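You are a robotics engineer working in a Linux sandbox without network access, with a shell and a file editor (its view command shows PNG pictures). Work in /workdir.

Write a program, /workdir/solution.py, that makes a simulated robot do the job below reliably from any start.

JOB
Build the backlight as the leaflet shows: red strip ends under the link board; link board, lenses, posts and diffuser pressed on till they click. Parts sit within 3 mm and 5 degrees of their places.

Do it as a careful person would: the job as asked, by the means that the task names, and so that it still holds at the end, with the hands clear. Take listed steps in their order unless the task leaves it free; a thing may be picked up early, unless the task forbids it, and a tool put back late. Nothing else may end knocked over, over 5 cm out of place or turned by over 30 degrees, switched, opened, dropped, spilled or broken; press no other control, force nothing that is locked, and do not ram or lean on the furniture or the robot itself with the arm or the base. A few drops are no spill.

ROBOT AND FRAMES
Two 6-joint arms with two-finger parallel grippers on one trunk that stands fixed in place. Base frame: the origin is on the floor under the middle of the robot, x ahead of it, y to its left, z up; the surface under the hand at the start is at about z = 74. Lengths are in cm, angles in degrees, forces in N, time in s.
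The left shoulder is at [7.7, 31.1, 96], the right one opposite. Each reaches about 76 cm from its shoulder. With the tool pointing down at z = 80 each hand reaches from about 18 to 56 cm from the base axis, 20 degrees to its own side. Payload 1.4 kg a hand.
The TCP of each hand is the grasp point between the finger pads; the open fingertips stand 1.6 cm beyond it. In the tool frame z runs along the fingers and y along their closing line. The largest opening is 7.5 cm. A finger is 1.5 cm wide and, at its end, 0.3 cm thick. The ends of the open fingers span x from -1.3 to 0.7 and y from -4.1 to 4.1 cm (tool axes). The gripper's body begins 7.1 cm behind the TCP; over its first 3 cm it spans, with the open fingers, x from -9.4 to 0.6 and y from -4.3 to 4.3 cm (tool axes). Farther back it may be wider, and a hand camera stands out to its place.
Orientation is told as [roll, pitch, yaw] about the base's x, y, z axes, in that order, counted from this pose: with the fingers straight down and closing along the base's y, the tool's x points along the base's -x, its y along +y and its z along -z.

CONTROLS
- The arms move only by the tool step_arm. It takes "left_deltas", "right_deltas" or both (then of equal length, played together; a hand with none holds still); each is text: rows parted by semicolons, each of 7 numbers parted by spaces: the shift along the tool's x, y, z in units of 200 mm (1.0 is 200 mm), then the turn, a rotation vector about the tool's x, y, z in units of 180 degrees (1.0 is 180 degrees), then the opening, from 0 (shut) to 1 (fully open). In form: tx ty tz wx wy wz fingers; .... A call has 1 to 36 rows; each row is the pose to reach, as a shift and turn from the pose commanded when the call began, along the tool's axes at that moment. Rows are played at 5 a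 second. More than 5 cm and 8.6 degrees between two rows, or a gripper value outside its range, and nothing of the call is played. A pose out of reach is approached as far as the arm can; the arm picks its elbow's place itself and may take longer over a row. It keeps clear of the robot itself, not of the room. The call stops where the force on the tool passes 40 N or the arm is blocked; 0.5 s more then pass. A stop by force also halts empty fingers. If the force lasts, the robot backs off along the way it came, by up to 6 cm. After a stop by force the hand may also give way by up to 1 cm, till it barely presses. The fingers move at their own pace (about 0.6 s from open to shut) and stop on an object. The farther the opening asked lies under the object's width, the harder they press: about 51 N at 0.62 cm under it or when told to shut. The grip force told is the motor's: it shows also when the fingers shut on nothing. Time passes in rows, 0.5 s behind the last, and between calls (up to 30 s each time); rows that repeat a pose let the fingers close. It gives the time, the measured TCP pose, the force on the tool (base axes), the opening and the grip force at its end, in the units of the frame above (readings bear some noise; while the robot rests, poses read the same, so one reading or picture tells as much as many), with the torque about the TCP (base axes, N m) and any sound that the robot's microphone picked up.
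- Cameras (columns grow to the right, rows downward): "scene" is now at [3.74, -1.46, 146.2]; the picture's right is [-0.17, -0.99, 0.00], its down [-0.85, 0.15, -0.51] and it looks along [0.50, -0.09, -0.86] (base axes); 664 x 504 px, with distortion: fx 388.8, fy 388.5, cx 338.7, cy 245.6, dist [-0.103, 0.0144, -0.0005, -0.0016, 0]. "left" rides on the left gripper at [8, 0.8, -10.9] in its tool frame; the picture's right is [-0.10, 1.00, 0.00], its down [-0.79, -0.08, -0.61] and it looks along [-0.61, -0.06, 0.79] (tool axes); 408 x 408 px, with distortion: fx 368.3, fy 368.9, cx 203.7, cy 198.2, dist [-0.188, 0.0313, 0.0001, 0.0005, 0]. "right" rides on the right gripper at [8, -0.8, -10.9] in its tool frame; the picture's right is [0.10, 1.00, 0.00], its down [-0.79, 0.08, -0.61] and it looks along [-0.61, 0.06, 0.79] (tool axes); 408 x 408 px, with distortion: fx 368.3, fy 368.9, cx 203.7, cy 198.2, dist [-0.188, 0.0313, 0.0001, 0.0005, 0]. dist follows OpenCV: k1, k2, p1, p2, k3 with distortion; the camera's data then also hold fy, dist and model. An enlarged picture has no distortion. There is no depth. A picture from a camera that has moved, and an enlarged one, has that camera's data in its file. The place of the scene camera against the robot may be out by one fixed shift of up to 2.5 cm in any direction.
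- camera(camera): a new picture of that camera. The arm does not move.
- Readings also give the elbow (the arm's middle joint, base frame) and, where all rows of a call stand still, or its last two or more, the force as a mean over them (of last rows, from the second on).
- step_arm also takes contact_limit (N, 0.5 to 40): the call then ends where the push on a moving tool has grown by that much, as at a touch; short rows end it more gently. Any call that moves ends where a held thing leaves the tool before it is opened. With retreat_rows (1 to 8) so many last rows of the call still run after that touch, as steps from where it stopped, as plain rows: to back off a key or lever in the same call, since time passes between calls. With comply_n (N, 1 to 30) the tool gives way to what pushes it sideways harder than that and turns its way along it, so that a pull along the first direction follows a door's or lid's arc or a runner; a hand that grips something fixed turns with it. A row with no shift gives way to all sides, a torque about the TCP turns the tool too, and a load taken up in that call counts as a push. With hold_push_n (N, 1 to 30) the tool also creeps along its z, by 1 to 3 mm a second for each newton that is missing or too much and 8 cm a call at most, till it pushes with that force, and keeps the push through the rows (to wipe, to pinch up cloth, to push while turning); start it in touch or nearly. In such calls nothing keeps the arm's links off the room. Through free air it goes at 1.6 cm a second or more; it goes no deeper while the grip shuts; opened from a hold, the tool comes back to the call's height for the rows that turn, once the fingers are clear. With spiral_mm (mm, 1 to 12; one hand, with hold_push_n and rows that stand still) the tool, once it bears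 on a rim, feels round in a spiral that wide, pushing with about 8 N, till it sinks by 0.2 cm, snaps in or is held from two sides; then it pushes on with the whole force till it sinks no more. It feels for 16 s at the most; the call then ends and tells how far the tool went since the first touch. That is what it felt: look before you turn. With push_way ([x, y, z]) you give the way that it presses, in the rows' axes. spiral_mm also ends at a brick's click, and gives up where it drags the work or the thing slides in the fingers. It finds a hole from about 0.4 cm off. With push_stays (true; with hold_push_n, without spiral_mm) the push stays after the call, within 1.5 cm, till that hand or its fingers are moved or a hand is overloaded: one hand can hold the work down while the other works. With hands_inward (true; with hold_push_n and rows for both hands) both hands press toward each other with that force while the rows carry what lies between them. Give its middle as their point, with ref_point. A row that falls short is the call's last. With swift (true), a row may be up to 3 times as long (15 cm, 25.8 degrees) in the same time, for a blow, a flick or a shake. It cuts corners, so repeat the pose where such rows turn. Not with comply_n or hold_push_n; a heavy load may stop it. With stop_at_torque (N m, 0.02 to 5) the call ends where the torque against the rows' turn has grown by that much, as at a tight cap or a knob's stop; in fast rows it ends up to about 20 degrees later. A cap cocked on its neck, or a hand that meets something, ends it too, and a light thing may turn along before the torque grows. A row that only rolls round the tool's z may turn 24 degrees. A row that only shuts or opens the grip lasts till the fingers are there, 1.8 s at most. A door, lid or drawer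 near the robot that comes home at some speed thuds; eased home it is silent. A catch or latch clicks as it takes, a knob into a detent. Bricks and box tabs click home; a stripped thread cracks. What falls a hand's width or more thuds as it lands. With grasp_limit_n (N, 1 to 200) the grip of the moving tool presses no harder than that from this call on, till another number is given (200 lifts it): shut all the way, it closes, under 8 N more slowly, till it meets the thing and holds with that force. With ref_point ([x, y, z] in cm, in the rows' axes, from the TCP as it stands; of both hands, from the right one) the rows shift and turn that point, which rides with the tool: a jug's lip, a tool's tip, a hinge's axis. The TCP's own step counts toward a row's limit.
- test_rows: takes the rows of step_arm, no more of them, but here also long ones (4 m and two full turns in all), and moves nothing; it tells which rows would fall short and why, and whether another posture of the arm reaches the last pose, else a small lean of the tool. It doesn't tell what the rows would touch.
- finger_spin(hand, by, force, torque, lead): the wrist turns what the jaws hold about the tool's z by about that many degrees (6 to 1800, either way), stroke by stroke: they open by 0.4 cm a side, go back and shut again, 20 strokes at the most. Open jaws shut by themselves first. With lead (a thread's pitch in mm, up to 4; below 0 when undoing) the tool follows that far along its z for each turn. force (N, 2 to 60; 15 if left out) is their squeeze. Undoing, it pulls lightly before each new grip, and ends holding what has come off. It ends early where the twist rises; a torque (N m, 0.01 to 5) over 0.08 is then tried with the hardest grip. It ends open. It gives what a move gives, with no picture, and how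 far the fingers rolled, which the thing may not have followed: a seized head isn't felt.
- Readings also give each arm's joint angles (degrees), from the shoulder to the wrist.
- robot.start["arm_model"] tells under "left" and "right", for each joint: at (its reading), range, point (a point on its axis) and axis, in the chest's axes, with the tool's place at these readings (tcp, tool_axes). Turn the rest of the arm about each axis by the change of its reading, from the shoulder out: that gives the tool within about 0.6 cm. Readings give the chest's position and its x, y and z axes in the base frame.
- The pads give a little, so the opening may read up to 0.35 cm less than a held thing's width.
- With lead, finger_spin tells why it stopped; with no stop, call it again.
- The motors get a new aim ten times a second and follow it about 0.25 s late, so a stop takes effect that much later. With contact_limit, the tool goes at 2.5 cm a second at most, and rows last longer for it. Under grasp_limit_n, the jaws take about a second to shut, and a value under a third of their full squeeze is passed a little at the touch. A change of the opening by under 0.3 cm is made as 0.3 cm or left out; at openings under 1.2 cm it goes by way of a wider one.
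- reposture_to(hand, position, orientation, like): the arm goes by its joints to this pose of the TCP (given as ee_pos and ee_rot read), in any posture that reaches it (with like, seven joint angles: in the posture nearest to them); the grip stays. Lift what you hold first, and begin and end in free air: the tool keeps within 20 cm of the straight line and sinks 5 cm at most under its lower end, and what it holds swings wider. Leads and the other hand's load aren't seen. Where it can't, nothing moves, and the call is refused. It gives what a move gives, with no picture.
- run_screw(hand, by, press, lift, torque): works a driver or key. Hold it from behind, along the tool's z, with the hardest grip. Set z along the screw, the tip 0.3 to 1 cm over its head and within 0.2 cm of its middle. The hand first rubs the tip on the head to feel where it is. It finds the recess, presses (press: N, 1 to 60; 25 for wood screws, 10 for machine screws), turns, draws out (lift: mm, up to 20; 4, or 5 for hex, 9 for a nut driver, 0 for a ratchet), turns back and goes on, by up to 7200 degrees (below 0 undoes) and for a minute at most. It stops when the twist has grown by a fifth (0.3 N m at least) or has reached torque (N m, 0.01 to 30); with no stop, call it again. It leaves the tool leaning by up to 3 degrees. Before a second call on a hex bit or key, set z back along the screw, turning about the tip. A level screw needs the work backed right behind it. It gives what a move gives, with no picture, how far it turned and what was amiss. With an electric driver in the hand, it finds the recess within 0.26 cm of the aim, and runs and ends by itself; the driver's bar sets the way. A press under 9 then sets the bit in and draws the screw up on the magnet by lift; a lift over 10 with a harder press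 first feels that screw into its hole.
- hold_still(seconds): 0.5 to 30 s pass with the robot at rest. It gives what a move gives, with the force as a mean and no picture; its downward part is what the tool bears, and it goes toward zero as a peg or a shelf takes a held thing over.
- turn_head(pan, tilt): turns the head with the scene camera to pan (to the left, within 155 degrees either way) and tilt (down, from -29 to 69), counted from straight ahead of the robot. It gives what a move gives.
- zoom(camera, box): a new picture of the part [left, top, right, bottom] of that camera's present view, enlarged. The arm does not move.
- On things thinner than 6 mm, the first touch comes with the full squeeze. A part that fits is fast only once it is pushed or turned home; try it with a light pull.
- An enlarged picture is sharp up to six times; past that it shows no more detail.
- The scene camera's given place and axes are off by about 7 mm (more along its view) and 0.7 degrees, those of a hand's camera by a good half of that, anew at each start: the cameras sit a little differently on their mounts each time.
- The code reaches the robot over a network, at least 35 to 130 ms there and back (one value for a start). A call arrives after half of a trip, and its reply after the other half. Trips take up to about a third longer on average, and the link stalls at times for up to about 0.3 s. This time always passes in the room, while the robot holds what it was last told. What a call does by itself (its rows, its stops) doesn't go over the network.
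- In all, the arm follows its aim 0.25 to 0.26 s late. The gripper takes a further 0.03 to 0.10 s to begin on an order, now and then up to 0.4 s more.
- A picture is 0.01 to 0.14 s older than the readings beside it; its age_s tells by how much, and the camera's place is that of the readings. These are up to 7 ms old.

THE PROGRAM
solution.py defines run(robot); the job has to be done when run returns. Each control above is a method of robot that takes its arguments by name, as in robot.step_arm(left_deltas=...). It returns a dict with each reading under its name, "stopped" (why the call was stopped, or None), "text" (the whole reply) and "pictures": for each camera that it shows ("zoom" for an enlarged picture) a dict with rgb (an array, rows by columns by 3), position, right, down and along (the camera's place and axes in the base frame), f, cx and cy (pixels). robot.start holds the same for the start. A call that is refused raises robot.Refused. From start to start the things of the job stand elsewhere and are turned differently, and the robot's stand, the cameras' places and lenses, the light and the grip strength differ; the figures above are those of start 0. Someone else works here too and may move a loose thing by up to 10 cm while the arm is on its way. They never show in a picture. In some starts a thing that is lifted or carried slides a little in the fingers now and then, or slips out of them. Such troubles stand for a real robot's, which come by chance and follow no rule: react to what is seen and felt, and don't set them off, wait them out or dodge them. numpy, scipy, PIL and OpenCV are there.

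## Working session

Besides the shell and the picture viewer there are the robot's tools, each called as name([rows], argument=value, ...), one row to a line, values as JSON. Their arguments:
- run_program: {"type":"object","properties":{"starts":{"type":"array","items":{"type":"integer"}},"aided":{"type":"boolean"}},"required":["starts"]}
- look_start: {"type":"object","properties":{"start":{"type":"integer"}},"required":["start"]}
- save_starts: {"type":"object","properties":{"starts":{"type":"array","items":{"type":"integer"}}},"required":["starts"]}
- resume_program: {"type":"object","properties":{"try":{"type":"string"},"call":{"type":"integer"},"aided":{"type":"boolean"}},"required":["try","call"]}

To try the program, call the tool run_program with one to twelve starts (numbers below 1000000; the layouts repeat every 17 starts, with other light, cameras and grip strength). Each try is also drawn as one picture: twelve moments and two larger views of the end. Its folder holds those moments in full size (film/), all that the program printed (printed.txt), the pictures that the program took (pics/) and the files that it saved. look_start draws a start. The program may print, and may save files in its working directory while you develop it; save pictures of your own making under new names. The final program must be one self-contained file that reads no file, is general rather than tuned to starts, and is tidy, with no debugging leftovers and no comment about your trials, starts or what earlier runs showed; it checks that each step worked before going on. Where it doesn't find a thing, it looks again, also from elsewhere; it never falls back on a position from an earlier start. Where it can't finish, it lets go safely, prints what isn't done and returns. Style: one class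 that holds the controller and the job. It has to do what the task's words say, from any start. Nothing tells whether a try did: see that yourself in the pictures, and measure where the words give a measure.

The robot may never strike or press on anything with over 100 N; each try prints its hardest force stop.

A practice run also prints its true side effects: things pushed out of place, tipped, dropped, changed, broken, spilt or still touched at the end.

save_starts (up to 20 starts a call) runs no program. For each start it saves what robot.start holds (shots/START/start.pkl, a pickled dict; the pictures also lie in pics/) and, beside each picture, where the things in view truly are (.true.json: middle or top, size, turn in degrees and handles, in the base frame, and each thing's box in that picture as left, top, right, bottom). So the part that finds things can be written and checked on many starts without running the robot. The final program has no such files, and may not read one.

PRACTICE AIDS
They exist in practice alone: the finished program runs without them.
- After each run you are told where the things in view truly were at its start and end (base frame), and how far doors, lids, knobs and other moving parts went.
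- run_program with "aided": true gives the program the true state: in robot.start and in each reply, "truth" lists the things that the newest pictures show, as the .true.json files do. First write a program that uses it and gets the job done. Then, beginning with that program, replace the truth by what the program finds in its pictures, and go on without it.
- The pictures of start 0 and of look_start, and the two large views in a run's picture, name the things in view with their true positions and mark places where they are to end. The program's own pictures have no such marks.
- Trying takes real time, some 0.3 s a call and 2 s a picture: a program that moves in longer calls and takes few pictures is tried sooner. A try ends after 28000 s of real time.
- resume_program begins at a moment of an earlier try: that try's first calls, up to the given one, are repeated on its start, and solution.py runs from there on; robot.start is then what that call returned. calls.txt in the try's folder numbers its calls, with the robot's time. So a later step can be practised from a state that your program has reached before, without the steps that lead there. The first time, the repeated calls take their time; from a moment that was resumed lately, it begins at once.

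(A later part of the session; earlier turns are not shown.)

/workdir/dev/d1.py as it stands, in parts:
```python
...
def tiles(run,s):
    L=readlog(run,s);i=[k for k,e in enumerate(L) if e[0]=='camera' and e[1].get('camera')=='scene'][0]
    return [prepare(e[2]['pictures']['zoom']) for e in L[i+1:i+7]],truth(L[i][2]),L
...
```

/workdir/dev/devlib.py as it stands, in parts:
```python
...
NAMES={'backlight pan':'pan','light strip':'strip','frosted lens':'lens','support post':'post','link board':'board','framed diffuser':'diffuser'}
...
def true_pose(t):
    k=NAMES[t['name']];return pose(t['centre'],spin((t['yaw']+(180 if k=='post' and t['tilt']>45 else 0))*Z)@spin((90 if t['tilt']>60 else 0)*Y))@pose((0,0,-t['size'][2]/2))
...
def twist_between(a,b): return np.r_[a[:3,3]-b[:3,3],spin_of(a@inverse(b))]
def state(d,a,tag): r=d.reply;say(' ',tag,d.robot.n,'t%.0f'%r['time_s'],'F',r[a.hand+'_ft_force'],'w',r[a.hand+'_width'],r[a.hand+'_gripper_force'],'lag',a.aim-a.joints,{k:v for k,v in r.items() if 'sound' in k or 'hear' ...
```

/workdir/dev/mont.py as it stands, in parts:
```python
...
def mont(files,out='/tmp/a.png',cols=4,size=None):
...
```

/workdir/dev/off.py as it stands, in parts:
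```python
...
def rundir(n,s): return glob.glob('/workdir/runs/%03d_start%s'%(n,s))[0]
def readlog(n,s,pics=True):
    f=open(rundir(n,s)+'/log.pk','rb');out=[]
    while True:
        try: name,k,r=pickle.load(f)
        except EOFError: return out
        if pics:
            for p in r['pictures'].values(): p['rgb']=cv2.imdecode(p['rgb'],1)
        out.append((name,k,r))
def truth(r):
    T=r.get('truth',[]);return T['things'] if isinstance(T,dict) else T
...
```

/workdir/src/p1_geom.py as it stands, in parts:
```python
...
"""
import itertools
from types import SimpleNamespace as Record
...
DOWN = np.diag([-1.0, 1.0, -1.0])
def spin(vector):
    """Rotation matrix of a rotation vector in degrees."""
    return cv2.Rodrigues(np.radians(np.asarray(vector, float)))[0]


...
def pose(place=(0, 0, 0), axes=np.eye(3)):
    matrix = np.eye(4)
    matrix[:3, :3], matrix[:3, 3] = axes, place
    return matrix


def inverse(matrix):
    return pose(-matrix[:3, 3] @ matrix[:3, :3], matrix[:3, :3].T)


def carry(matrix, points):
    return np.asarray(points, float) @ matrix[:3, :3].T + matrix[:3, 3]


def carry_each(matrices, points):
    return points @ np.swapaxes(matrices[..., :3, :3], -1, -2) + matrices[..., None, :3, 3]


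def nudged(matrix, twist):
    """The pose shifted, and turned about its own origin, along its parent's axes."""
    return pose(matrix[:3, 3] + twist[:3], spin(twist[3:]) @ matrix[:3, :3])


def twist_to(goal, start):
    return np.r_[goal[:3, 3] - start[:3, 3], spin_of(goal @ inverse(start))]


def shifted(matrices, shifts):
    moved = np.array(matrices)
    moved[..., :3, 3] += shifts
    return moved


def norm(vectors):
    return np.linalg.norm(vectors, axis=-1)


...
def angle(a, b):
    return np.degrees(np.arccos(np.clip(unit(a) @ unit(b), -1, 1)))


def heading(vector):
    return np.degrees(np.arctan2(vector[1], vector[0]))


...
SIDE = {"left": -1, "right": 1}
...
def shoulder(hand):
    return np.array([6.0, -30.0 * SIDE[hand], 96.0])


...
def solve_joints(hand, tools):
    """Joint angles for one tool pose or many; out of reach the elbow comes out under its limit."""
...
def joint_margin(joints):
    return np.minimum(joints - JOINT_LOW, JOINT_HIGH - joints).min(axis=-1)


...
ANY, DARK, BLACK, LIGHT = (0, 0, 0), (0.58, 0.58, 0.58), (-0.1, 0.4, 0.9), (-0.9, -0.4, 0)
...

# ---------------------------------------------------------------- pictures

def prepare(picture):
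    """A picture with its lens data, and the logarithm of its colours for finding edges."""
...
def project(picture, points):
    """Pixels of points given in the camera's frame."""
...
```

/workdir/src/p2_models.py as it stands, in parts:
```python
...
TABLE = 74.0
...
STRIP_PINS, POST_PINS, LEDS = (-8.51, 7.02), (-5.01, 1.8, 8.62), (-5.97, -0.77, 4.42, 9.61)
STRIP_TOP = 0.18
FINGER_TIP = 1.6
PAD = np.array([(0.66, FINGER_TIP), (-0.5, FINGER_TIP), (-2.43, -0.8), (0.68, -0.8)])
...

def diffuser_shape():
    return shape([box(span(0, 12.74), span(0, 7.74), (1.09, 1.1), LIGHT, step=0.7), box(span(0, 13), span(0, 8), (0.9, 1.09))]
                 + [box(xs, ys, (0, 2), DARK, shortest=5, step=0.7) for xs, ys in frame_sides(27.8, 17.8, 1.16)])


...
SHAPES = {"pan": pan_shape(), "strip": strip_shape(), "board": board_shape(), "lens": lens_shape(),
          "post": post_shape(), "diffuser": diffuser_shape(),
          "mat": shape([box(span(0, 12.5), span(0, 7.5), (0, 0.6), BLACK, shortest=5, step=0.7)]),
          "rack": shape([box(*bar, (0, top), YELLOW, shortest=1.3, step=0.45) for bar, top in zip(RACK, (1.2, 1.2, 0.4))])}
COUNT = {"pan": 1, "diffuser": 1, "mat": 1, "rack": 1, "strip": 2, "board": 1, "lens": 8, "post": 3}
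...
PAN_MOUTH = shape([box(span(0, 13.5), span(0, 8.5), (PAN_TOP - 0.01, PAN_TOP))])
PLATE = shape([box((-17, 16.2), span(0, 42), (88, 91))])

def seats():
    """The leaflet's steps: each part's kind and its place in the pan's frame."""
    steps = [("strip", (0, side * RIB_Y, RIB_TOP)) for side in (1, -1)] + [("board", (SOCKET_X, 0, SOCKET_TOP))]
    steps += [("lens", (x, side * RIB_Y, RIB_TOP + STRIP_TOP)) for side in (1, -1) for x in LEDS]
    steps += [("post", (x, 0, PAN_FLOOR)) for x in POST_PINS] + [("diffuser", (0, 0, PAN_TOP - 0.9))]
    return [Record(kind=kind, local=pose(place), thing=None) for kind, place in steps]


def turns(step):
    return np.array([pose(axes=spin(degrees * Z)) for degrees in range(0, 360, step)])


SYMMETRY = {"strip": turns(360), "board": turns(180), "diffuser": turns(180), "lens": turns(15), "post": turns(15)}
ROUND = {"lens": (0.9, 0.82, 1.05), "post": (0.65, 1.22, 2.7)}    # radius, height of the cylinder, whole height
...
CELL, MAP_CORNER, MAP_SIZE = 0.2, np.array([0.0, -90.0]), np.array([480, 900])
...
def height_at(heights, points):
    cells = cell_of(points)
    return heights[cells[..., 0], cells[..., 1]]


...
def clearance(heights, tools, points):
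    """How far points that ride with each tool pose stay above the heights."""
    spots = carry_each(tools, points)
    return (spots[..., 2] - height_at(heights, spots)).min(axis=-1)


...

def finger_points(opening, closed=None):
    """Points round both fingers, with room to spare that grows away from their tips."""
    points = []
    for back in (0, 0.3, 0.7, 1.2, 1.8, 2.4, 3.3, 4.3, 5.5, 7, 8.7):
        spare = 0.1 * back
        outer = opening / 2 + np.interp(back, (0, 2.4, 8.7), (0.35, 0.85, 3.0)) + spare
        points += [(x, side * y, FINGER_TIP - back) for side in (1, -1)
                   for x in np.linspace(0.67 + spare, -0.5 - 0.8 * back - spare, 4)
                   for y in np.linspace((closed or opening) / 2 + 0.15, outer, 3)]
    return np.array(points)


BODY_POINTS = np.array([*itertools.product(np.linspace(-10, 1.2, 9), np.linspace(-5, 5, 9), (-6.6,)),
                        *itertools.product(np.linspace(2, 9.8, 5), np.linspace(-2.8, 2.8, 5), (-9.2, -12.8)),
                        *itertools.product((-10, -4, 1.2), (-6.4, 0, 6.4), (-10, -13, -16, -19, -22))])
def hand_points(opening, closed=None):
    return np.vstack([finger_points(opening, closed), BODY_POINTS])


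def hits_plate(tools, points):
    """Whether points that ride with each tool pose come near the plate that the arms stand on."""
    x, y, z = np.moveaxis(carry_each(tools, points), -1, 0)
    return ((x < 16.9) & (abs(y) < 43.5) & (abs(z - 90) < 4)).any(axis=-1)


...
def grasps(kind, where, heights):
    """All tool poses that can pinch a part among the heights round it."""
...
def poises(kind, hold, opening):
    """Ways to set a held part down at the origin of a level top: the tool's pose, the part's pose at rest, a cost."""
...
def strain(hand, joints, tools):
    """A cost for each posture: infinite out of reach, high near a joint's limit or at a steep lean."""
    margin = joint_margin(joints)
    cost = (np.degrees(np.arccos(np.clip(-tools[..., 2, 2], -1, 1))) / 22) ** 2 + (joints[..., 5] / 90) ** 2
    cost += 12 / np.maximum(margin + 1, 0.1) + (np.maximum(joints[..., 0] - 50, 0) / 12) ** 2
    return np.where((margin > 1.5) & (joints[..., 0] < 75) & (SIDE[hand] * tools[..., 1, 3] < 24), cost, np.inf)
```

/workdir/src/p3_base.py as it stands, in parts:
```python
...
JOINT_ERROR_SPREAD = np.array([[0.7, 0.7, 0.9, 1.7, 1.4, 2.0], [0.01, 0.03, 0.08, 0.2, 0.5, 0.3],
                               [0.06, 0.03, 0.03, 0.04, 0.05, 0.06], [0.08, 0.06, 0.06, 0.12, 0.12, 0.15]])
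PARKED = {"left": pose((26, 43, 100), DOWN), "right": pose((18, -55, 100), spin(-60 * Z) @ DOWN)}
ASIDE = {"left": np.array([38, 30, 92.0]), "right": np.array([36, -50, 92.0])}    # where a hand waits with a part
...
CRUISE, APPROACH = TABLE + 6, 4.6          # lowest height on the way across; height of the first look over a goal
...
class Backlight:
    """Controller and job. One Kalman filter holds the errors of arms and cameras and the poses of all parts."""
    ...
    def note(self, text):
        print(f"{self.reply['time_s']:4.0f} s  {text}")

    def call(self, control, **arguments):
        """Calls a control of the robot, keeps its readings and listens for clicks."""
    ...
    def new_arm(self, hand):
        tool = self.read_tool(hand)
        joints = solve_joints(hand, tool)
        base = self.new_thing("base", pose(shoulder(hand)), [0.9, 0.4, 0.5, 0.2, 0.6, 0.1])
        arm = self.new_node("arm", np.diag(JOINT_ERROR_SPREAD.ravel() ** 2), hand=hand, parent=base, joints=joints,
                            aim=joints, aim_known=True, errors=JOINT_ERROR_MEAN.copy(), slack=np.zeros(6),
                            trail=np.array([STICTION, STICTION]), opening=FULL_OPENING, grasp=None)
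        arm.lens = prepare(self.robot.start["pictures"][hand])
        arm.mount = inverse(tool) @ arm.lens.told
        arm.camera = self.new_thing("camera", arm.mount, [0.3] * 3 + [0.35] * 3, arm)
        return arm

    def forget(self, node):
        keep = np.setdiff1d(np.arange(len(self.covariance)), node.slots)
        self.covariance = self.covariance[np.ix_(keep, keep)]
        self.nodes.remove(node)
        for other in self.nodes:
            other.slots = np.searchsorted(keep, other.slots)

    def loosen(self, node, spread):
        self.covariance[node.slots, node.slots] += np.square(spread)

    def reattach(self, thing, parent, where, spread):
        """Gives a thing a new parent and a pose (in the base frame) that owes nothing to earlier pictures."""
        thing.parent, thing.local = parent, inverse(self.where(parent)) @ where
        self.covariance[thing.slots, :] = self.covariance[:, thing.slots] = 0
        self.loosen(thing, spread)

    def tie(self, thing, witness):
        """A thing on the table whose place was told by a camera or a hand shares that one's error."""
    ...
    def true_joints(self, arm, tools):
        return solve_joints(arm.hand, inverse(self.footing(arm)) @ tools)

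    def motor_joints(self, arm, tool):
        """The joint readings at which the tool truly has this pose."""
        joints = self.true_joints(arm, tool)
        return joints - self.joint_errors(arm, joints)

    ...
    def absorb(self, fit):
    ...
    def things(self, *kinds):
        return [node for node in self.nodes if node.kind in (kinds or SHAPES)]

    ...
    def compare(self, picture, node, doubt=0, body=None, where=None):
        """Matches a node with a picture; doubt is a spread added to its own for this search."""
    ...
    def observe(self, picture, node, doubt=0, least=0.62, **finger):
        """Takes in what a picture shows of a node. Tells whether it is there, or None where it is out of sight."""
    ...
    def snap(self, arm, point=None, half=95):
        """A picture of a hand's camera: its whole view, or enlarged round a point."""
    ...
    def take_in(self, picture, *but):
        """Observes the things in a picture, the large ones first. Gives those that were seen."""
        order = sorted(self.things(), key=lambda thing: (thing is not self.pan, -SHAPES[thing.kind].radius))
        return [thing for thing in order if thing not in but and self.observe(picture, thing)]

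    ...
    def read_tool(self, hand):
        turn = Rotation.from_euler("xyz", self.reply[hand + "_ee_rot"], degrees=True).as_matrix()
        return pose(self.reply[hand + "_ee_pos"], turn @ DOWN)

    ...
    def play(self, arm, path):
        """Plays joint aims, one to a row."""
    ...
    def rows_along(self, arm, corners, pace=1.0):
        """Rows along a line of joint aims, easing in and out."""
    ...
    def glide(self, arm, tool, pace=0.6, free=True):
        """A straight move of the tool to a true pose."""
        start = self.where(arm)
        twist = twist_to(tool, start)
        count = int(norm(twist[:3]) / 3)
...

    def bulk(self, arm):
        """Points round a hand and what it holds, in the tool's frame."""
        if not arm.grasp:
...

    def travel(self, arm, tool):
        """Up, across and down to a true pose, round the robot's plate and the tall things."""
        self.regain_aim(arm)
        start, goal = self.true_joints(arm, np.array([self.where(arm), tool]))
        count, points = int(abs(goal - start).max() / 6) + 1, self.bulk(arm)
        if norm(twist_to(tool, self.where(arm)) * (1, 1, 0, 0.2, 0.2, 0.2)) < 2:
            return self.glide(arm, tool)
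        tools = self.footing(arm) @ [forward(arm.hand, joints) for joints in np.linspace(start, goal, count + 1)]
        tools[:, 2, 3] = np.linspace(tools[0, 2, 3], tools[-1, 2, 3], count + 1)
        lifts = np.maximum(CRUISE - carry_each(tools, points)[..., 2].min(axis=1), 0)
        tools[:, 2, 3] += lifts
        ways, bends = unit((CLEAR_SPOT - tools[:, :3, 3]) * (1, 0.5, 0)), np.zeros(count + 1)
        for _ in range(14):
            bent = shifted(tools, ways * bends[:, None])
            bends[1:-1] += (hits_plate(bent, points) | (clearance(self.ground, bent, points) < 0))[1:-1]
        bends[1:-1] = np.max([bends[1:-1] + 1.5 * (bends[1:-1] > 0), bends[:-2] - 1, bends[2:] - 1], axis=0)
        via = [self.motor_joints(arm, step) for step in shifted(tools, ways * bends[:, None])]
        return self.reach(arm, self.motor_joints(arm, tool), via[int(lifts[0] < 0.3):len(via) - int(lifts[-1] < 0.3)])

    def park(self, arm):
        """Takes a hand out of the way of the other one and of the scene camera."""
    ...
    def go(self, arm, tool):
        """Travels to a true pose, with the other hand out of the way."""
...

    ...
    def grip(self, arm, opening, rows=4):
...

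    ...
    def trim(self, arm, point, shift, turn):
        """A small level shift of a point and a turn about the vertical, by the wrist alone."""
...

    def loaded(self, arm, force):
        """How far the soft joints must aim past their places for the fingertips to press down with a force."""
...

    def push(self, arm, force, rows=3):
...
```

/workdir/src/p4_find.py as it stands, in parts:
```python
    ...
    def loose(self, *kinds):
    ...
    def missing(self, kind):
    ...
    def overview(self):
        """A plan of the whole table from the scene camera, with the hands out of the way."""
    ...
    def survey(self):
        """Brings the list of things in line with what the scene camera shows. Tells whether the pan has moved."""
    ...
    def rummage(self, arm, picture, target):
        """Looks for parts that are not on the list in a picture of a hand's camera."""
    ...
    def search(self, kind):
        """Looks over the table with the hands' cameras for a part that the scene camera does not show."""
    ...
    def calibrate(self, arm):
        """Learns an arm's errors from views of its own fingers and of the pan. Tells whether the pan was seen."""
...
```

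```bash
cd /workdir; rm src/p5_handle.py; cat > src/p5_plan.py <<'EOF'

    # ------------------------------------------------------------ planning

    def holder(self):
        return next((arm for arm in self.arms.values() if arm.grasp), None)

    def effort(self, arm, tools):
        return strain(arm.hand, self.true_joints(arm, tools), tools)

    def visit_costs(self, arm, tools, heights=None, points=None):
        """The cost of coming down to each tool pose: infinite where the hand can't, or would meet something."""
        costs = self.effort(arm, tools)
        index = np.flatnonzero(np.isfinite(costs))
        above = shifted(tools[index], APPROACH * Z)
        barred = hits_plate(tools[index], BODY_POINTS) | hits_plate(above, BODY_POINTS)
        barred |= joint_margin(self.true_joints(arm, above)) < 0.5
        if heights is not None:
            barred |= clearance(heights, tools[index], points) < -0.08
        costs[index[barred]] = np.inf
        for failed in self.setbacks:
            apart, alike = norm(tools[:, :3, 3] - failed[:3, 3]), (tools[:, :3, :3] * failed[:3, :3]).sum(axis=1)
            costs += 3 * (apart < 9) * (alike[:, 1] ** 2 > 0.9) + 3 * (apart < 2) * (alike[:, 2] > 0.98)
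        return costs

    def picks(self, thing, where):
        """The grasps that the arms can reach on a part that lies like this."""
        heights = self.heights(thing)
        found, options = grasps(thing.kind, where, heights), []
        in_the_way = (abs(carry(inverse(self.where(self.pan)), where[:3, 3])[:2]) < (14, 9)).all()
        for arm in self.arms.values() if found else ():
            costs = self.visit_costs(arm, where @ np.array([grasp.hold for grasp in found])) - 20 * in_the_way
            options += [Record(**vars(grasp), arm=arm, thing=thing, heights=heights, effort=grasp.cost + cost)
                        for grasp, cost in zip(found, costs) if np.isfinite(cost)]
        return options

    def seat_plan(self, grasp, seat):
        """The cost of taking a part to its seat with a grasp, and the best of the part's turns there."""
        ways = SYMMETRY[seat.kind]
        tools = self.where(self.pan) @ seat.local @ ways @ grasp.hold
        costs = 1.5 * self.visit_costs(grasp.arm, tools, grasp.heights, hand_points(grasp.width + 0.5, grasp.width))
        return costs.min(), ways[costs.argmin()]

    def free_places(self, arm, seat, heights):
        """Places on the bare table or the mat where an arm may leave a part on its way to a seat."""
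        room = np.maximum(*(cv2.distanceTransform(np.uint8(self.bare & (abs(heights - level) < 0.08)), cv2.DIST_L2, 3)
                            for level in (TABLE, TABLE + MAT_TOP))) * CELL
        spots = MAP_CORNER + 10 * CELL * np.argwhere(room[::10, ::10] > 2.2)
        goal = carry(self.where(self.pan), seat.local[:3, 3])
        next_hand = min(SIDE, key=lambda hand: norm(shoulder(hand) - goal))
        costs = ((norm(spots - shoulder(next_hand)[:2]) - 38) / 9) ** 2 + 10 / np.minimum(height_at(room, spots), 6)
        costs += np.maximum(30 - spots[:, 0], 0)
        best = np.argsort(costs + ((norm(spots - shoulder(arm.hand)[:2]) - 40) / 10) ** 2)[:70]
        places = [pose((*spot, height_at(heights, spot))) @ turn for spot in spots[best] for turn in turns(30)]
        return Record(poses=np.array(places).reshape(-1, 4, 4), costs=np.repeat(costs[best], 12), room=room)

    def rest_plans(self, grasp, places, limit=np.inf):
        """Ways to set a part down from a grasp, so that it stands better or lies nearer; the best first."""
        kind, options = grasp.thing.kind, []
        for poise in poises(kind, grasp.hold, grasp.width + 0.8)[:6]:
            if poise.cost > limit:
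                break
            tools, rests = places.poses @ poise.tool, places.poses @ poise.rest
            best = np.argsort(places.costs + self.effort(grasp.arm, tools))[:200]
            best = best[height_at(places.room, carry_each(rests[best], SHAPES[kind].points[::4])).min(axis=1) > 1]
            costs = self.visit_costs(grasp.arm, tools[best], grasp.heights, hand_points(grasp.width + 0.8))
            options += [Record(tool=tools[k], rest=rests[k], flips=poise.flips, cost=cost + poise.cost + places.costs[k])
                        for k, cost in zip(best, costs) if np.isfinite(cost)]
        return sorted(options, key=lambda option: option.cost)

    def best_grasp(self, options, seat, by_stages=True):
        """The grasp that gets a part to a seat most easily, at once or by way of a resting place."""
        best, least, places = None, np.inf, {}
        options = sorted(options, key=lambda grasp: grasp.effort)
        for grasp in options:
            if grasp.effort < least:
                grasp.total = grasp.effort + self.seat_plan(grasp, seat)[0]
                best, least = (grasp, grasp.total) if grasp.total < least else (best, least)
        for grasp in options if by_stages else ():
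            if grasp.effort + DETOUR < least:
                key = grasp.arm.hand, grasp.thing.number
                places[key] = places.get(key) or self.free_places(grasp.arm, seat, grasp.heights)
                plans = self.rest_plans(grasp, places[key], least - grasp.effort - DETOUR)
                if plans and grasp.effort + DETOUR + plans[0].cost < least:
                    best, least = grasp, grasp.effort + DETOUR + plans[0].cost
                    grasp.total = least
        return best

    def best_rest(self, grasp, seat):
        """The way to set a held part down from which it gets on best, or None."""
        tried = []
        for plan in self.rest_plans(grasp, self.free_places(grasp.arm, seat, grasp.heights)):
            if all(norm(twist_to(plan.rest, other.rest) * (1, 1, 1, 0.1, 0.1, 0.06)) > 3.5 for other in tried):
                onward = self.best_grasp(self.picks(grasp.thing, plan.rest), seat, plan.flips > 0)
                plan.total = plan.cost + (onward.total if onward else 100)
                tried.append(plan)
            if len(tried) >= (4 if any(other.total < 100 for other in tried) else 10):
                break
        return min(tried, key=lambda plan: plan.total, default=None)

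    def drag_plans(self, thing):
        """Ways to slide a part with the closed fingertips to where it can be pinched."""
        body, where, points = SHAPES[thing.kind], self.where(thing), hand_points(0)
        heights, all_heights, middle = self.heights(thing), self.heights(), carry(where, body.middle)
        for degrees in range(0, 360, 30):
            way = spin(degrees * Z) @ X
            path = np.array([shifted(where, way * length) for length in np.linspace(0.5, DRAG, 10)])
            if clearance(heights, path, body.points).min() < -0.15 or not height_at(self.bare, middle + DRAG * way):
                continue
            onward = min((grasp.effort for grasp in self.picks(thing, path[-1])), default=np.inf)
            rear = min(((middle - carry(where, body.corners)) @ way).max(), 5)
            for arm in self.arms.values() if np.isfinite(onward) else ():
                tools, costs = [], []
                for lean, roll, back in itertools.product(range(-30, 67, 6), range(-90, 91, 45), (1.1, 0.5, 0.1, -0.3)):
                    axes = spin(heading(middle - shoulder(arm.hand)) * Z) @ spin(-lean * Y) @ spin(roll * Z) @ DOWN
                    tip = axes @ points[(points[:24] @ axes[2]).argmin()]
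                    tools.append(pose(middle - (rear + back) * way - tip, axes))
                    costs.append(onward - 8 * back)
                tools = np.array(tools)
                tools[:, 2, 3] -= np.minimum(clearance(all_heights, tools, points), clearance(heights, tools, points) - 0.25)
                costs += self.visit_costs(arm, tools) + self.visit_costs(arm, shifted(tools, DRAG * way), heights, points)
                costs[clearance(all_heights, shifted(tools, way), points) > 0.1] = np.inf
                if np.isfinite(costs.min()):
                    yield Record(arm=arm, thing=thing, way=way, cost=costs.min(), hold=inverse(where) @ tools[costs.argmin()])
EOF
cat > src/p6_handle.py <<'EOF'

    # ------------------------------------------------------------ handling

    def lift(self, arm, height=APPROACH):
        self.glide(arm, shifted(self.where(arm), height * Z))

    def come_over(self, arm, thing, hold):
        """Travels to a point over a loose part and makes sure that the part still lies there."""
        before = self.where(thing)
        self.go(arm, shifted(before @ hold, APPROACH * Z))
        picture = self.snap(arm)
        if thing in self.take_in(picture) or self.observe(picture, thing, ASTRAY, least=0.75) is not False:
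            return
        self.forget(thing)
        self.rummage(arm, picture, before[:3, 3])
        self.up_to_date &= self.missing(thing.kind) <= 0
        raise RuntimeError(f"the {thing.kind} does not lie as it did")

    def pick(self, grasp):
        arm, thing = grasp.arm, grasp.thing

        def goal(height=0.0):
            return shifted(self.where(thing) @ grasp.hold, height * Z)

        arm.opening = grasp.opening
        self.come_over(arm, thing, grasp.hold)
        if (clearance(self.heights(thing), goal(), hand_points(grasp.opening, grasp.width)) < -0.3
                or joint_margin(self.true_joints(arm, goal())) < 0.3):
            raise RuntimeError(f"the {thing.kind} needs another grasp")
        self.setbacks.append(goal())
        for height in (1.5, 0.6):
            self.glide(arm, goal(height))
            self.take_in(self.snap(arm, goal()[:3, 3]))
        for _ in range(2):
            self.glide(arm, goal(), 0.5, free=False)
            if (abs(twist_to(goal(), self.where(arm))[:3]) < (0.25, 0.25, 0.08)).all():
                break
        self.log("at grasp", twist_to(goal(), self.where(arm)))
        if grasp.thin:
            self.push(arm, 3)
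        offset = twist_to(inverse(self.where(arm)) @ goal(), np.eye(4))
        self.up_to_date, was_up_to_date = False, self.up_to_date
        width = self.grip(arm, 0)
        self.log("width", width, offset)
        if not -0.36 < width - grasp.width < 0.15:
            raise RuntimeError(f"the fingers missed the {thing.kind}")
        # The pads centre the part and turn it square; in their own plane it stays as it lay.
        held = nudged(np.eye(4), offset * (1, 0, 1, 0, 1, 0)) @ inverse(grasp.hold)
        self.reattach(thing, arm, self.where(arm) @ held, [0.1, 0.05, 0.1, 1.5, 1.5, 1])
        arm.grasp, self.up_to_date = grasp, was_up_to_date
        self.lift(arm)
        self.check_hold(arm, self.snap(arm, None if SHAPES[thing.kind].radius > 6 else self.where(arm)[:3, 3]))
        self.setbacks.pop()

    def check_hold(self, arm, picture):
        """Sees how the held part sits in the fingers, for it may have slid."""
        grasp = arm.grasp
        if self.reply[arm.hand + "_width"] < grasp.width - 0.5:
            raise RuntimeError(f"the {grasp.thing.kind} has left the fingers")
        fits = [self.compare(picture, grasp.thing, doubt) for doubt in (CREPT, SLID)]
        fits = [fit for fit in fits if fit and fit.count >= 24 and fit.share > 0.5]
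        if fits:
            self.absorb(max(fits, key=lambda fit: fit.share - 0.06 * (fit is not fits[0])))
        self.log("hold", [(round(fit.share, 2), fit.count, round(fit.surprise)) for fit in fits],
                 twist_to(grasp.thing.local @ grasp.hold, np.eye(4)))
        grasp.hold = inverse(grasp.thing.local)
        return bool(fits)

    def let_go(self, arm, gap):
        self.grip(arm, self.reply[arm.hand + "_width"] + gap)
        arm.grasp = None

    def put_down(self, arm, plan):
        """Sets the held part down on the way to its seat."""
        thing, carried = arm.grasp.thing, plan.tool @ arm.grasp.thing.local

        def goal(height):
            return shifted(carried @ inverse(thing.local), height * Z)

        self.go(arm, goal(APPROACH))
        picture = self.snap(arm)
        self.check_hold(arm, picture)
        self.take_in(picture, thing)
        if angle(goal(0)[:3, 2], plan.tool[:3, 2]) > 5:
            raise RuntimeError(f"the {thing.kind} has turned in the fingers")
        self.glide(arm, goal(0.6))
        self.glide(arm, goal(0), 0.5, free=False)
        self.push(arm, 2.5, rows=2)
        self.push(arm, 0, rows=1)
        miss = twist_to(self.where(thing), carried)
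        self.log("put", miss)
        self.let_go(arm, 0.9)
        self.reattach(thing, None, nudged(plan.rest, miss * (1, 1, 0, 0, 0, 1)), [0.2, 0.2, 0.03, 0.7, 0.7, 4])
        self.tie(thing, arm)
        self.lift(arm)
        self.come_over(arm, thing, inverse(self.where(thing)) @ shifted(self.where(arm), -APPROACH * Z))

    def drag(self, plan):
        """Slides a part with the closed fingertips, resting lightly on it or just behind it."""
        arm, thing = plan.arm, plan.thing
        arm.opening = 0.0
        self.come_over(arm, thing, plan.hold)
        self.glide(arm, shifted(self.where(thing) @ plan.hold, Z))
        self.take_in(self.snap(arm, self.where(thing)[:3, 3]))
        start = self.where(thing) @ plan.hold
        self.setbacks.append(start)
        self.forget(thing)
        self.up_to_date = False
        self.glide(arm, start, 0.5, free=False)
        self.push(arm, 2)
        load = self.loaded(arm, 2)
        path = [self.motor_joints(arm, shifted(start, length * plan.way)) + load for length in np.linspace(1, DRAG + 1, 6)]
        self.play(arm, self.rows_along(arm, path, 0.15))
        self.lift(arm)

    def press(self, arm):
        """Presses down, harder and harder, till something clicks. Tells whether it did."""
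        before = self.clicks
        for force in (8, 14, 21, 27, 32):
            self.push(arm, force)
            self.log("push", force, self.reply[arm.hand + "_ft_force"], self.clicks - before)
            if self.clicks > before or norm(self.reply[arm.hand + "_ft_force"]) > 34:
                break
        self.push(arm, 0.5, rows=2)
        return self.clicks > before

    def look_at_seat(self, arm, near):
        """Sees the held part and the pan in one picture, and makes sure that the pan has not been moved."""
        thing = arm.grasp.thing
        point = carry(self.where(arm), 1.5 * Z) if near and SHAPES[thing.kind].radius < 6 else None
        picture = self.snap(arm, point, 110)
        self.check_hold(arm, picture)
        fits = [self.compare(picture, node) for node in self.things() if self.pan in (node, node.parent)]
        fits = [fit for fit in fits if fit and fit.count >= 24]
        self.log("seat", [(fit.node.kind, round(fit.share, 2), fit.count, round(fit.surprise)) for fit in fits])
        if not near and fits and sum(fit.share * fit.count for fit in fits) < 0.5 * sum(fit.count for fit in fits):
            self.up_to_date = False
            raise RuntimeError("the pan is not where it was")
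        for fit in fits:
            self.observe(picture, fit.node, least=0.52)
        if thing.kind == "diffuser":
            self.observe(self.view_of_pan(), thing, least=0.55)

    def view_of_pan(self):
        """An enlarged picture of the pan from the scene camera."""
        lens = prepare(self.robot.start["pictures"]["scene"])
        pixel = project(lens, carry(inverse(self.where(self.head)), self.where(self.pan)[:3, 3] + 3 * Z))
        box_ = [*(pixel - (125, 95)).astype(int).tolist(), *(pixel + (125, 95)).astype(int).tolist()]
        picture = prepare(self.call("zoom", camera="scene", box=box_)["pictures"]["zoom"])
        picture.camera, picture.turned = self.head, np.eye(4)
        return picture

    def line_up(self, arm, place):
        """Brings the held part right over its place, by looking and trimming."""
        thing = arm.grasp.thing
        lever = 0 if thing.kind in ROUND else np.radians(0.7 * SHAPES[thing.kind].radius)
        for attempt in range(6):
            self.look_at_seat(arm, near=True)
            miss = twist_to(place(), self.where(thing))
            self.log("miss", miss)
            if abs(miss[2]) > 0.3 or norm(miss[:2]) > 0.5 or norm(miss[3:5]) > (1 if lever > 0.1 else 3):
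                self.glide(arm, place() @ inverse(thing.local))
            elif norm(miss[:2]) + lever * abs(miss[5]) > 0.06 + 0.015 * attempt:
                self.trim(arm, self.where(thing)[:3, 3], miss[:3], miss[5] * (lever > 0))
            else:
                return

    def install(self, arm, seat, turn):
        """Takes the held part to its seat, presses it home and lets go."""
        thing = arm.grasp.thing
        hover = 1.3 if seat.kind == "diffuser" else 0.75

        def place(height=hover):
            return shifted(self.where(self.pan) @ seat.local @ turn, height * Z)

        self.go(arm, place(APPROACH) @ inverse(thing.local))
        self.look_at_seat(arm, near=False)
        tool = place(0) @ inverse(thing.local)
        if (clearance(self.heights(), tool, hand_points(arm.grasp.width)) < -0.3
                or joint_margin(self.true_joints(arm, tool)) < 0.3):
            raise RuntimeError(f"the {thing.kind} has turned in the fingers")
        self.setbacks.append(tool)
        self.glide(arm, place(hover + 0.9) @ inverse(thing.local))
        self.look_at_seat(arm, near=True)
        self.glide(arm, place() @ inverse(thing.local))
        self.line_up(arm, place)
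        before = self.clicks
        self.glide(arm, shifted(self.where(arm), (twist_to(place(0), self.where(thing))[2] - 0.1) * Z), 0.4, free=False)
        self.log("down", twist_to(self.where(thing), place(0)))
        if seat.kind in ("strip", "diffuser"):
            self.push(arm, 5)
            self.log("pushed", twist_to(self.where(thing), place(0)))
            self.push(arm, 0.5, rows=2)
        elif self.clicks == before and not self.press(arm):
            raise RuntimeError(f"the {thing.kind} did not click")
        self.let_go(arm, 0.6)
        self.reattach(thing, self.pan, place(0), 0.02)
        self.loosen(self.pan, (0.03, 0.03, 0, 0, 0, 0.1))
        seat.thing = thing
        self.setbacks.pop()
        self.lift(arm)
        if seat.kind == "strip":
            self.check_seat(seat, self.snap(arm))

    def check_seat(self, seat, picture):
        """Measures how a part that does not click lies; one that is not down on its place counts as loose again."""
        thing = seat.thing
        home = thing.local
        self.take_in(picture, thing)
        seen = self.observe(picture, thing, (0.2, 0.2, 0.2, 2, 1, 1), least=0.55)
        ends = SHAPES[thing.kind].corners
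        apart = norm(carry(thing.local, ends) - carry(home, ends)).max()
        self.log("check", seen, apart, twist_to(thing.local, home))
        if seen is False or apart > (0.3 if seat.kind == "strip" else 0.6):
            seat.thing, self.up_to_date = None, bool(seen) and self.up_to_date
            self.reattach(thing, None, self.where(thing), [0.1, 0.1, 0.1, 1, 1, 1])
            raise RuntimeError(f"the {thing.kind} is not down on its place")
        self.reattach(thing, self.pan, self.where(self.pan) @ home, [0.04, 0.04, 0.03, 0.3, 0.1, 0.2])

    def press_on(self, spot):
        """Presses with closed fingertips on a spot, given in the pan's frame. Tells whether something clicked."""
        point, options = carry(self.where(self.pan), spot), []
        for arm, lean, roll in itertools.product(self.arms.values(), range(-10, 31, 5), range(-90, 91, 30)):
            axes = spin(heading(point - shoulder(arm.hand)) * Z) @ spin(-lean * Y) @ spin(roll * Z) @ DOWN
            tool = pose(point - FINGER_TIP * axes[:, 2], axes)
            options.append(Record(cost=self.visit_costs(arm, tool[None])[0] + abs(lean) / 10, arm=arm, tool=tool))
        best = min(options, key=lambda option: option.cost)
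        if not np.isfinite(best.cost):
            return False
        best.arm.opening = 0.0
        self.go(best.arm, shifted(best.tool, 2 * Z))
        self.grip(best.arm, 0, rows=2)
        self.glide(best.arm, best.tool, 0.4, free=False)
        clicked = self.press(best.arm)
        self.lift(best.arm, 3)
        return clicked
EOF
cat > src/p7_job.py <<'EOF'

    # ------------------------------------------------------------ the job

    def get_bearings(self):
        """Finds the things, and learns how arms and cameras truly stand."""
        self.call("turn_head", pan=0, tilt=58)
        self.survey()
        for _ in range(3):
            seen = [self.calibrate(arm) for arm in self.arms.values()]
            if not self.survey() and all(seen):
                return
            for arm in self.arms.values():
                self.loosen(arm, JOINT_ERROR_SPREAD.ravel())
                self.loosen(arm.parent, BASE_SPREAD)

    def recover(self):
        """After a mishap: frees the hands from the work, and notes a part that has been lost."""
        for arm in self.arms.values():
            width = self.reply[arm.hand + "_width"]
            if arm.grasp and width < arm.grasp.width - 0.5:
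                self.forget(arm.grasp.thing)
                arm.grasp, self.up_to_date = None, False
            if not arm.grasp and arm.opening < width + 0.3:
                self.grip(arm, width + 0.8)
            low = carry(self.where(arm), self.bulk(arm))[:, 2].min()
            if low < TABLE + 4.2:
                self.lift(arm, TABLE + 4.8 - low)

    def advance(self, seat):
        """Does the next thing that brings a part nearer to a seat."""
        if not self.up_to_date:
            self.survey()
        arm = self.holder()
        if arm:
            grasp = arm.grasp
            grasp.heights = self.heights()
            cost, turn = self.seat_plan(grasp, seat)
            plan = self.best_rest(grasp, seat) if cost > DETOUR else None
            self.log("holding", cost, plan and (plan.cost, plan.total, plan.flips, plan.rest[:3, 3]))
            if plan and plan.total + DETOUR / 2 < cost:
                return self.put_down(arm, plan)
            if not np.isfinite(cost):
                raise RuntimeError(f"there is no place for the {seat.kind}")
            return self.install(arm, seat, turn)
        if not self.loose(seat.kind):
            self.survey()
            self.search(seat.kind)
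        grasp = self.best_grasp([grasp for thing in self.loose(seat.kind) for grasp in self.picks(thing, self.where(thing))], seat)
        if grasp:
            self.log("pick", seat.kind, grasp.arm.hand, self.where(grasp.thing)[:3, 3], grasp.effort, grasp.total, grasp.width,
                     grasp.hold[:3, 3], angle((self.where(grasp.thing) @ grasp.hold)[:3, 2], -Z), grasp.thin)
            return self.pick(grasp)
        plans = [plan for thing in self.loose(seat.kind) for plan in self.drag_plans(thing)]
        if not plans:
            self.up_to_date = False
            raise RuntimeError(f"no {seat.kind} can be reached")
        return self.drag(min(plans, key=lambda plan: plan.cost))

    def fill(self, seat):
        self.setbacks, mishaps = [], 0
        for _ in range(30):
            try:
                self.advance(seat)
            except RuntimeError as mishap:
                self.note(mishap)
                mishaps += 1
                self.recover()
            if seat.thing:
                return
            if mishaps > 9:
                break
        raise RuntimeError(f"gave up on the {seat.kind}")

    def close_cover(self):
        seat = self.seats[-1]
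        self.park(self.arms["right"])
        self.park(self.arms["left"])
        self.check_seat(seat, self.view_of_pan())
        for spot in COVER_SPOTS:
            if self.press_on(spot):
                return
        raise RuntimeError("the diffuser did not click")

    def build(self):
        try:
            self.get_bearings()
            for seat in self.seats:
                self.fill(seat)
            self.close_cover()
            self.note("done")
        except RuntimeError as trouble:
            self.note(trouble)
        for arm in self.arms.values():
            self.park(arm)


def run(robot):
    Backlight(robot).build()
EOF
python3 - <<'EOF'
p='/workdir/src/p3_base.py';s=open(p).read()
def rep(a,b):
    global s
    assert s.count(a)==1,(s.count(a),a)
    s=s.replace(a,b)
rep('''PARKED = {''','''BASE_SPREAD = np.array([0.9, 0.4, 0.5, 0.2, 0.6, 0.1])
# Doubts, as spreads of a pose: of a loose part that is not quite where it was, and of a held one.
ASTRAY = np.array([0.6, 0.6, 0.25, 6, 6, 10])
CREPT, SLID = np.array([0.03, 0.01, 0.03, 0.2, 0.6, 0.2]), np.array([0.35, 0.03, 0.35, 2, 10, 2])
DETOUR, DRAG = 8, 5.0    # cost of setting a part down on its way; length of a drag
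PARKED = {''')
rep("[0.9, 0.4, 0.5, 0.2, 0.6, 0.1])\n        arm =","BASE_SPREAD)\n        arm =")
rep('''        if norm(twist_to(tool, self.where(arm)) * (1, 1, 0, 0.2, 0.2, 0.2)) < 2:
            return self.glide(arm, tool)
''','''        step = twist_to(tool, self.where(arm))
        if norm(step * (1, 1, 0, 0.2, 0.2, 0.2)) < 2:
            return self.glide(arm, tool) if norm(step) > 0.01 else None
''')
open(p,'w').write(s)
p='/workdir/src/p2_models.py';s=open(p).read()
rep('''STRIP_TOP = 0.18
''','''STRIP_TOP, MAT_TOP = 0.18, 0.6
COVER_SPOTS = [(0, 0, 3.55), (0, 8.3, 4.45), (0, -8.3, 4.45), (13.3, 0, 4.45), (-13.3, 0, 4.45)]
''')
rep("(0, 0.6), BLACK","(0, MAT_TOP), BLACK")
rep('''def finger_points(opening''','''@functools.lru_cache(maxsize=None)
def finger_points(opening''')
rep('''def turns(step):''','''@functools.lru_cache(maxsize=None)
def turns(step):''')
open(p,'w').write(s)
p='/workdir/src/p1_geom.py';s=open(p).read()
rep("import itertools","import functools\nimport itertools")
open(p,'w').write(s)
EOF
cd dev; cat > d3.py <<'EOF'
from off import *
class Replay:
    """feeds stored tiles to survey()"""
    Refused=KeyError
    def __init__(s,start,tiles): s.start=start;s.tiles=list(tiles);s.k=0
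    def zoom(s,**k): s.k+=1;return {'pictures':{'zoom':s.tiles[(s.k-1)%len(s.tiles)]}}
def load(run,s):
    if run==8:
        L=pickle.load(open(rundir(8,s)+'/log.pkl','rb'));i=[k for k,e in enumerate(L) if e[0]=='camera'][0];Z_=L[i+1:i+6]
    else:
        L=readlog(run,s);i=[k for k,e in enumerate(L) if e[0]=='zoom' and e[1].get('camera')=='scene'][0]-1;Z_=L[i+1:i+7]
    T={}
    for e in L[i:i+7]:
        for t in truth(e[2]): T[(t['name'],tuple(t['centre']))]=t
    last=[e[2] for e in L[:i+1] if 'left_ee_pos' in e[2]][-1]
    st=L[0][2] if L[0][0]=='start' else pickle.load(open('/workdir/shots/%d/start.pkl'%(s%17),'rb'))
    d=Backlight(Replay(st,[e[2]['pictures']['zoom'] for e in Z_]));d.reply=last;d.park=lambda a:None
    for h,a in d.arms.items(): a.joints=solve_joints(h,d.read_tool(h))
    return d,list(T.values())
def check(d,T):
    T=[t for t in T if t['name'] in NAMES];pan=[t for t in T if 'pan' in t['name']][0]
    M=true_pose(pan)@inverse(d.where(d.pan));used=set();o=[]
    for n in d.things(*NAMES.values()):
        W=M@d.where(n);c=SHAPES[n.kind].corners;mid=carry(W,(c.min(0)+c.max(0))/2)
        k=int(np.argmin([norm(mid-t['centre'])+9*(NAMES[t['name']]!=n.kind) for t in T]));t=T[k];e=mid-t['centre'];tilt=angle(W[:3,2],Z);used.add(k)
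        ax=angle(W[:3,2],true_pose(t)[:3,2]) if t['tilt'] in(0,90) and n.kind!='board' else abs(tilt-t['tilt'])
        if norm(e)>.4 or ax>5 or abs(e[2])>.15: o.append('%s %s err %s tilt %.0f/%d ax %.0f'%(n.kind,t['centre'],e,tilt,t['tilt'],ax))
    o+=['MISSING %s %s'%(t['name'],t['centre']) for k,t in enumerate(T) if k not in used]
    print('   ',{k:d.missing(k) for k in COUNT if d.missing(k)},'\n     '.join(o))
def fmt(x):
    if isinstance(x,(float,np.floating)): return '%.2f'%x
    if isinstance(x,(tuple,list)): return '('+' '.join(fmt(y) for y in x)+')'
    if isinstance(x,np.ndarray): return '['+' '.join('%.2f'%y for y in x.ravel())+']'
    return str(x)
if __name__=='__main__':
  for a in sys.argv[2:]:
    run_,ss=a.split(':')
    for s in map(int,ss.split(',')):
        d,T=load(int(run_),s)
        if sys.argv[1]=='v': d.log=lambda *a:print('     ',*map(fmt,a))
        t0=time.time();d.survey();print(s,'%.1fs'%(time.time()-t0));check(d,T)
EOF
python3 d3.py q 9:0,3,5,9,10,13,15 8:1,7,8,12,16
```

```text
0 12.7s
    {'lens': -2} pan [42.7, -17.6, 75.6] err [0.   0.   0.21] tilt 0/0 ax 0
     lens [61.7, -8.0, 74.5] err [ 15.96 -35.97   0.38] tilt 91/0 ax 91
     lens [65.1, 3.8, 74.5] err [11.31 -9.12  0.31] tilt 94/0 ax 94
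3 10.6s
    {'lens': -2} pan [41.6, -15.7, 75.6] err [ 0.   -0.    0.21] tilt 0/0 ax 0
     lens [41.6, -15.7, 75.6] err [ 23.77 -16.63  -0.72] tilt 93/0 ax 93
     lens [41.6, -15.7, 75.6] err [ 20.2  -15.51  -0.72] tilt 89/0 ax 89
5 10.6s
    {'strip': 1, 'lens': -2} pan [38.2, -7.8, 75.6] err [ 0.   -0.    0.21] tilt 0/0 ax 0
     lens [58.8, 33.2, 74.5] err [ 22.06 -16.43   0.42] tilt 87/0 ax 87
     post [36.1, 6.5, 74.6] err [-0.14  0.03  0.05] tilt 90/90 ax 89
     lens [53.0, 23.6, 74.5] err [22.26 -7.51  0.41] tilt 93/0 ax 93
     MISSING light strip [19.6, 19.0, 75.6]
9 9.9s
    {'lens': -1} pan [44.7, -23.7, 75.6] err [0.   0.   0.21] tilt 0/0 ax 0
     lens [64.6, -13.5, 74.5] err [ 16.19 -31.78   0.38] tilt 88/0 ax 88
10 12.4s
    {'lens': 4, 'post': 3} pan [41.2, -19.4, 75.6] err [0.   0.   0.21] tilt 0/0 ax 0
     MISSING frosted lens [76.3, 15.0, 74.5]
     MISSING frosted lens [48.1, 9.2, 75.1]
     MISSING frosted lens [41.7, 3.0, 74.5]
     MISSING frosted lens [29.4, 36.8, 74.5]
     MISSING support post [28.3, 18.9, 74.6]
     MISSING support post [48.4, -4.8, 74.6]
     MISSING support post [72.6, 27.0, 74.6]
13 10.1s
    {} pan [44.7, -22.2, 75.6] err [0.   0.   0.21] tilt 0/0 ax 0
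     post [67.9, 0.5, 74.6] err [ 0.23 -0.34  0.06] tilt 90/90 ax 0
     lens [62.5, 19.1, 74.5] err [ 0.32 -0.3   0.03] tilt 0/0 ax 0
     lens [67.6, 20.7, 74.5] err [ 0.32 -0.31  0.03] tilt 1/0 ax 1
15 9.7s
    {'lens': -1} pan [42.4, -26.4, 75.6] err [ 0.   -0.    0.21] tilt 0/0 ax 0
     diffuser [64.7, -57.6, 75.0] err [0.37 0.19 0.05] tilt 0/0 ax 0
     board [60.7, 26.1, 74.9] err [-0.4   0.19 -0.01] tilt 5/4 ax 1
     post [44.6, 30.0, 74.6] err [-0.53 -0.04  0.04] tilt 90/90 ax 2
     lens [42.2, 17.5, 74.5] err [-0.43 -0.06  0.02] tilt 0/0 ax 0
     lens [60.5, -16.4, 74.5] err [ 20.82 -22.82   0.41] tilt 88/0 ax 88Traceback (most recent call last):
  File "/workdir/dev/d3.py", line 39, in <module>
    d,T=load(int(run_),s)
        ~~~~^^^^^^^^^^^^^
  File "/workdir/dev/d3.py", line 9, in load
    L=pickle.load(open(rundir(8,s)+'/log.pkl','rb'));i=[k for k,e in enumerate(L) if e[0]=='camera'][0];Z_=L[i+1:i+6]
                                                                                     ~^^^
KeyError: 0
```

```bash
cd /workdir/dev; sed -i 's/PLATE = shape(\[box((-17, 16.2)/PLATE = shape([box((-17, 14.6)/' ../src/p2_models.py; python3 - <<'EOF'
import pickle,glob
L=pickle.load(open(glob.glob('/workdir/runs/008_start1')[0]+'/log.pkl','rb'));print(type(L), L.keys() if isinstance(L,dict) else [type(e) for e in L[:3]])
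if isinstance(L,dict):
    for k,v in L.items(): print(k,type(v),len(v))
else: print(L[0].keys())
EOF
python3 d3.py v 9:10 | tail -50 | cut -c1-150
```

```text
<class 'tuple'> [<class 'dict'>, <class 'list'>]
dict_keys(['stopped', 'text', 'time_s', 'left_ee_pos', 'left_ee_rot', 'left_ft_force', 'left_moment', 'left_width', 'left_gripper_force', 'left_joint angles', 'left_elbow', 'right_ee_pos', 'right_ee_rot', 'right_ft_force', 'right_moment', 'right_width', 'right_gripper_force', 'right_joint angles', 'right_elbow', 'chest position', 'chest axes', 'head pan, tilt', 'truth', 'pictures', 'arm_model'])
      guess post [80.07 -35.94 74.65] 90.00 0.35
      guess post [79.60 -34.60 74.00] 0.00 0.19
      guess lens [80.19 -34.88 74.00] 0.00 0.40
      guess lens [79.26 -34.70 74.90] 90.00 0.33
      guess lens [80.37 -34.71 74.90] 90.00 0.42
      blot 0.87 4.45
      guess post [80.07 -31.73 74.65] 90.00 0.37
      guess post [80.15 -33.94 74.65] 90.00 0.36
      guess post [79.62 -32.63 74.00] 0.00 0.36
      guess lens [80.21 -32.88 74.00] 0.00 0.53
      guess lens [79.29 -32.74 74.90] 90.00 0.31
      guess lens [80.39 -32.70 74.90] 90.00 0.38
      blot 0.87 4.74
      guess post [80.30 -16.86 74.65] 90.00 0.31
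      guess post [79.77 -19.01 74.65] 90.00 0.29
      guess post [79.55 -17.82 74.00] 0.00 0.20
      guess lens [80.14 -17.96 74.00] 0.00 0.49
      guess lens [79.24 -17.74 74.90] 90.00 0.41
      guess lens [80.31 -18.00 74.90] 90.00 0.47
      blot 0.85 3.02
      guess lens [57.71 32.40 74.60] 0.08 1.00
      blot 0.85 2.95
      guess lens [45.52 23.75 74.61] 0.08 0.97
      blot 0.84 4.36
      guess post [80.23 0.96 74.65] 90.00 0.36
      guess post [79.77 -1.20 74.65] 90.00 0.39
      guess post [79.51 -0.12 74.00] 0.00 0.23
      guess lens [80.10 -0.12 74.00] 0.00 0.46
      guess lens [79.19 -0.01 74.90] 90.00 0.50
      guess lens [80.27 -0.24 74.90] 90.00 0.46
      blot 0.84 2.92
      guess lens [46.73 39.65 74.00] 0.00 0.96
      blot 0.84 3.84
      guess lens [31.55 -75.48 74.00] 0.00 0.19
      guess lens [30.89 -75.28 74.90] 90.00 0
      guess lens [31.94 -74.94 74.90] 90.00 0.27
      guess post [31.18 -74.32 74.65] 90.00 0.31
      guess post [31.85 -76.43 74.65] 90.00 0.07
      guess post [31.34 -74.89 74.00] 0.00 0.24
      blot 0.83 2.85
      guess lens [62.52 0.39 74.00] 0.00 0.93
10 13.0s
    {'lens': 4, 'post': 3} pan [41.2, -19.4, 75.6] err [0.   0.   0.21] tilt 0/0 ax 0
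     MISSING frosted lens [76.3, 15.0, 74.5]
     MISSING frosted lens [48.1, 9.2, 75.1]
     MISSING frosted lens [41.7, 3.0, 74.5]
     MISSING frosted lens [29.4, 36.8, 74.5]
     MISSING support post [28.3, 18.9, 74.6]
     MISSING support post [48.4, -4.8, 74.6]
     MISSING support post [72.6, 27.0, 74.6]
```

```bash
cd /workdir/dev; sed -i "s/L=pickle.load(open(rundir(8,s)+'\/log.pkl','rb'));/L=pickle.load(open(rundir(8,s)+'\/log.pkl','rb'));L=[('start',{},L[0])]+L[1];/" d3.py; cat > d5.py <<'EOF'
from d3 import *
ims=[]
for a in sys.argv[1:]:
    r,s=map(int,a.split(':'));d,T=load(r,s);d.survey();p=d.overview()
    im=np.clip(p.rgb,0,255).astype(np.uint8)[...,::-1].copy()
    for m,c in ((height_at(d.beyond,p.spots),(0,0,255)),(height_at(d.bare,p.spots),(0,255,0)),(height_at(d.ground,p.spots)>80,(0,255,255)),(p.seen,(255,0,255))):
        cv2.drawContours(im,cv2.findContours(m.astype(np.uint8),cv2.RETR_LIST,cv2.CHAIN_APPROX_SIMPLE)[0],-1,c,2)
    ims.append(np.ascontiguousarray(np.rot90(im)))
mont(ims,cols=2,size=800)
EOF
python3 d5.py 9:10 9:0 9:15 8:7
```

```text
(no output)
```

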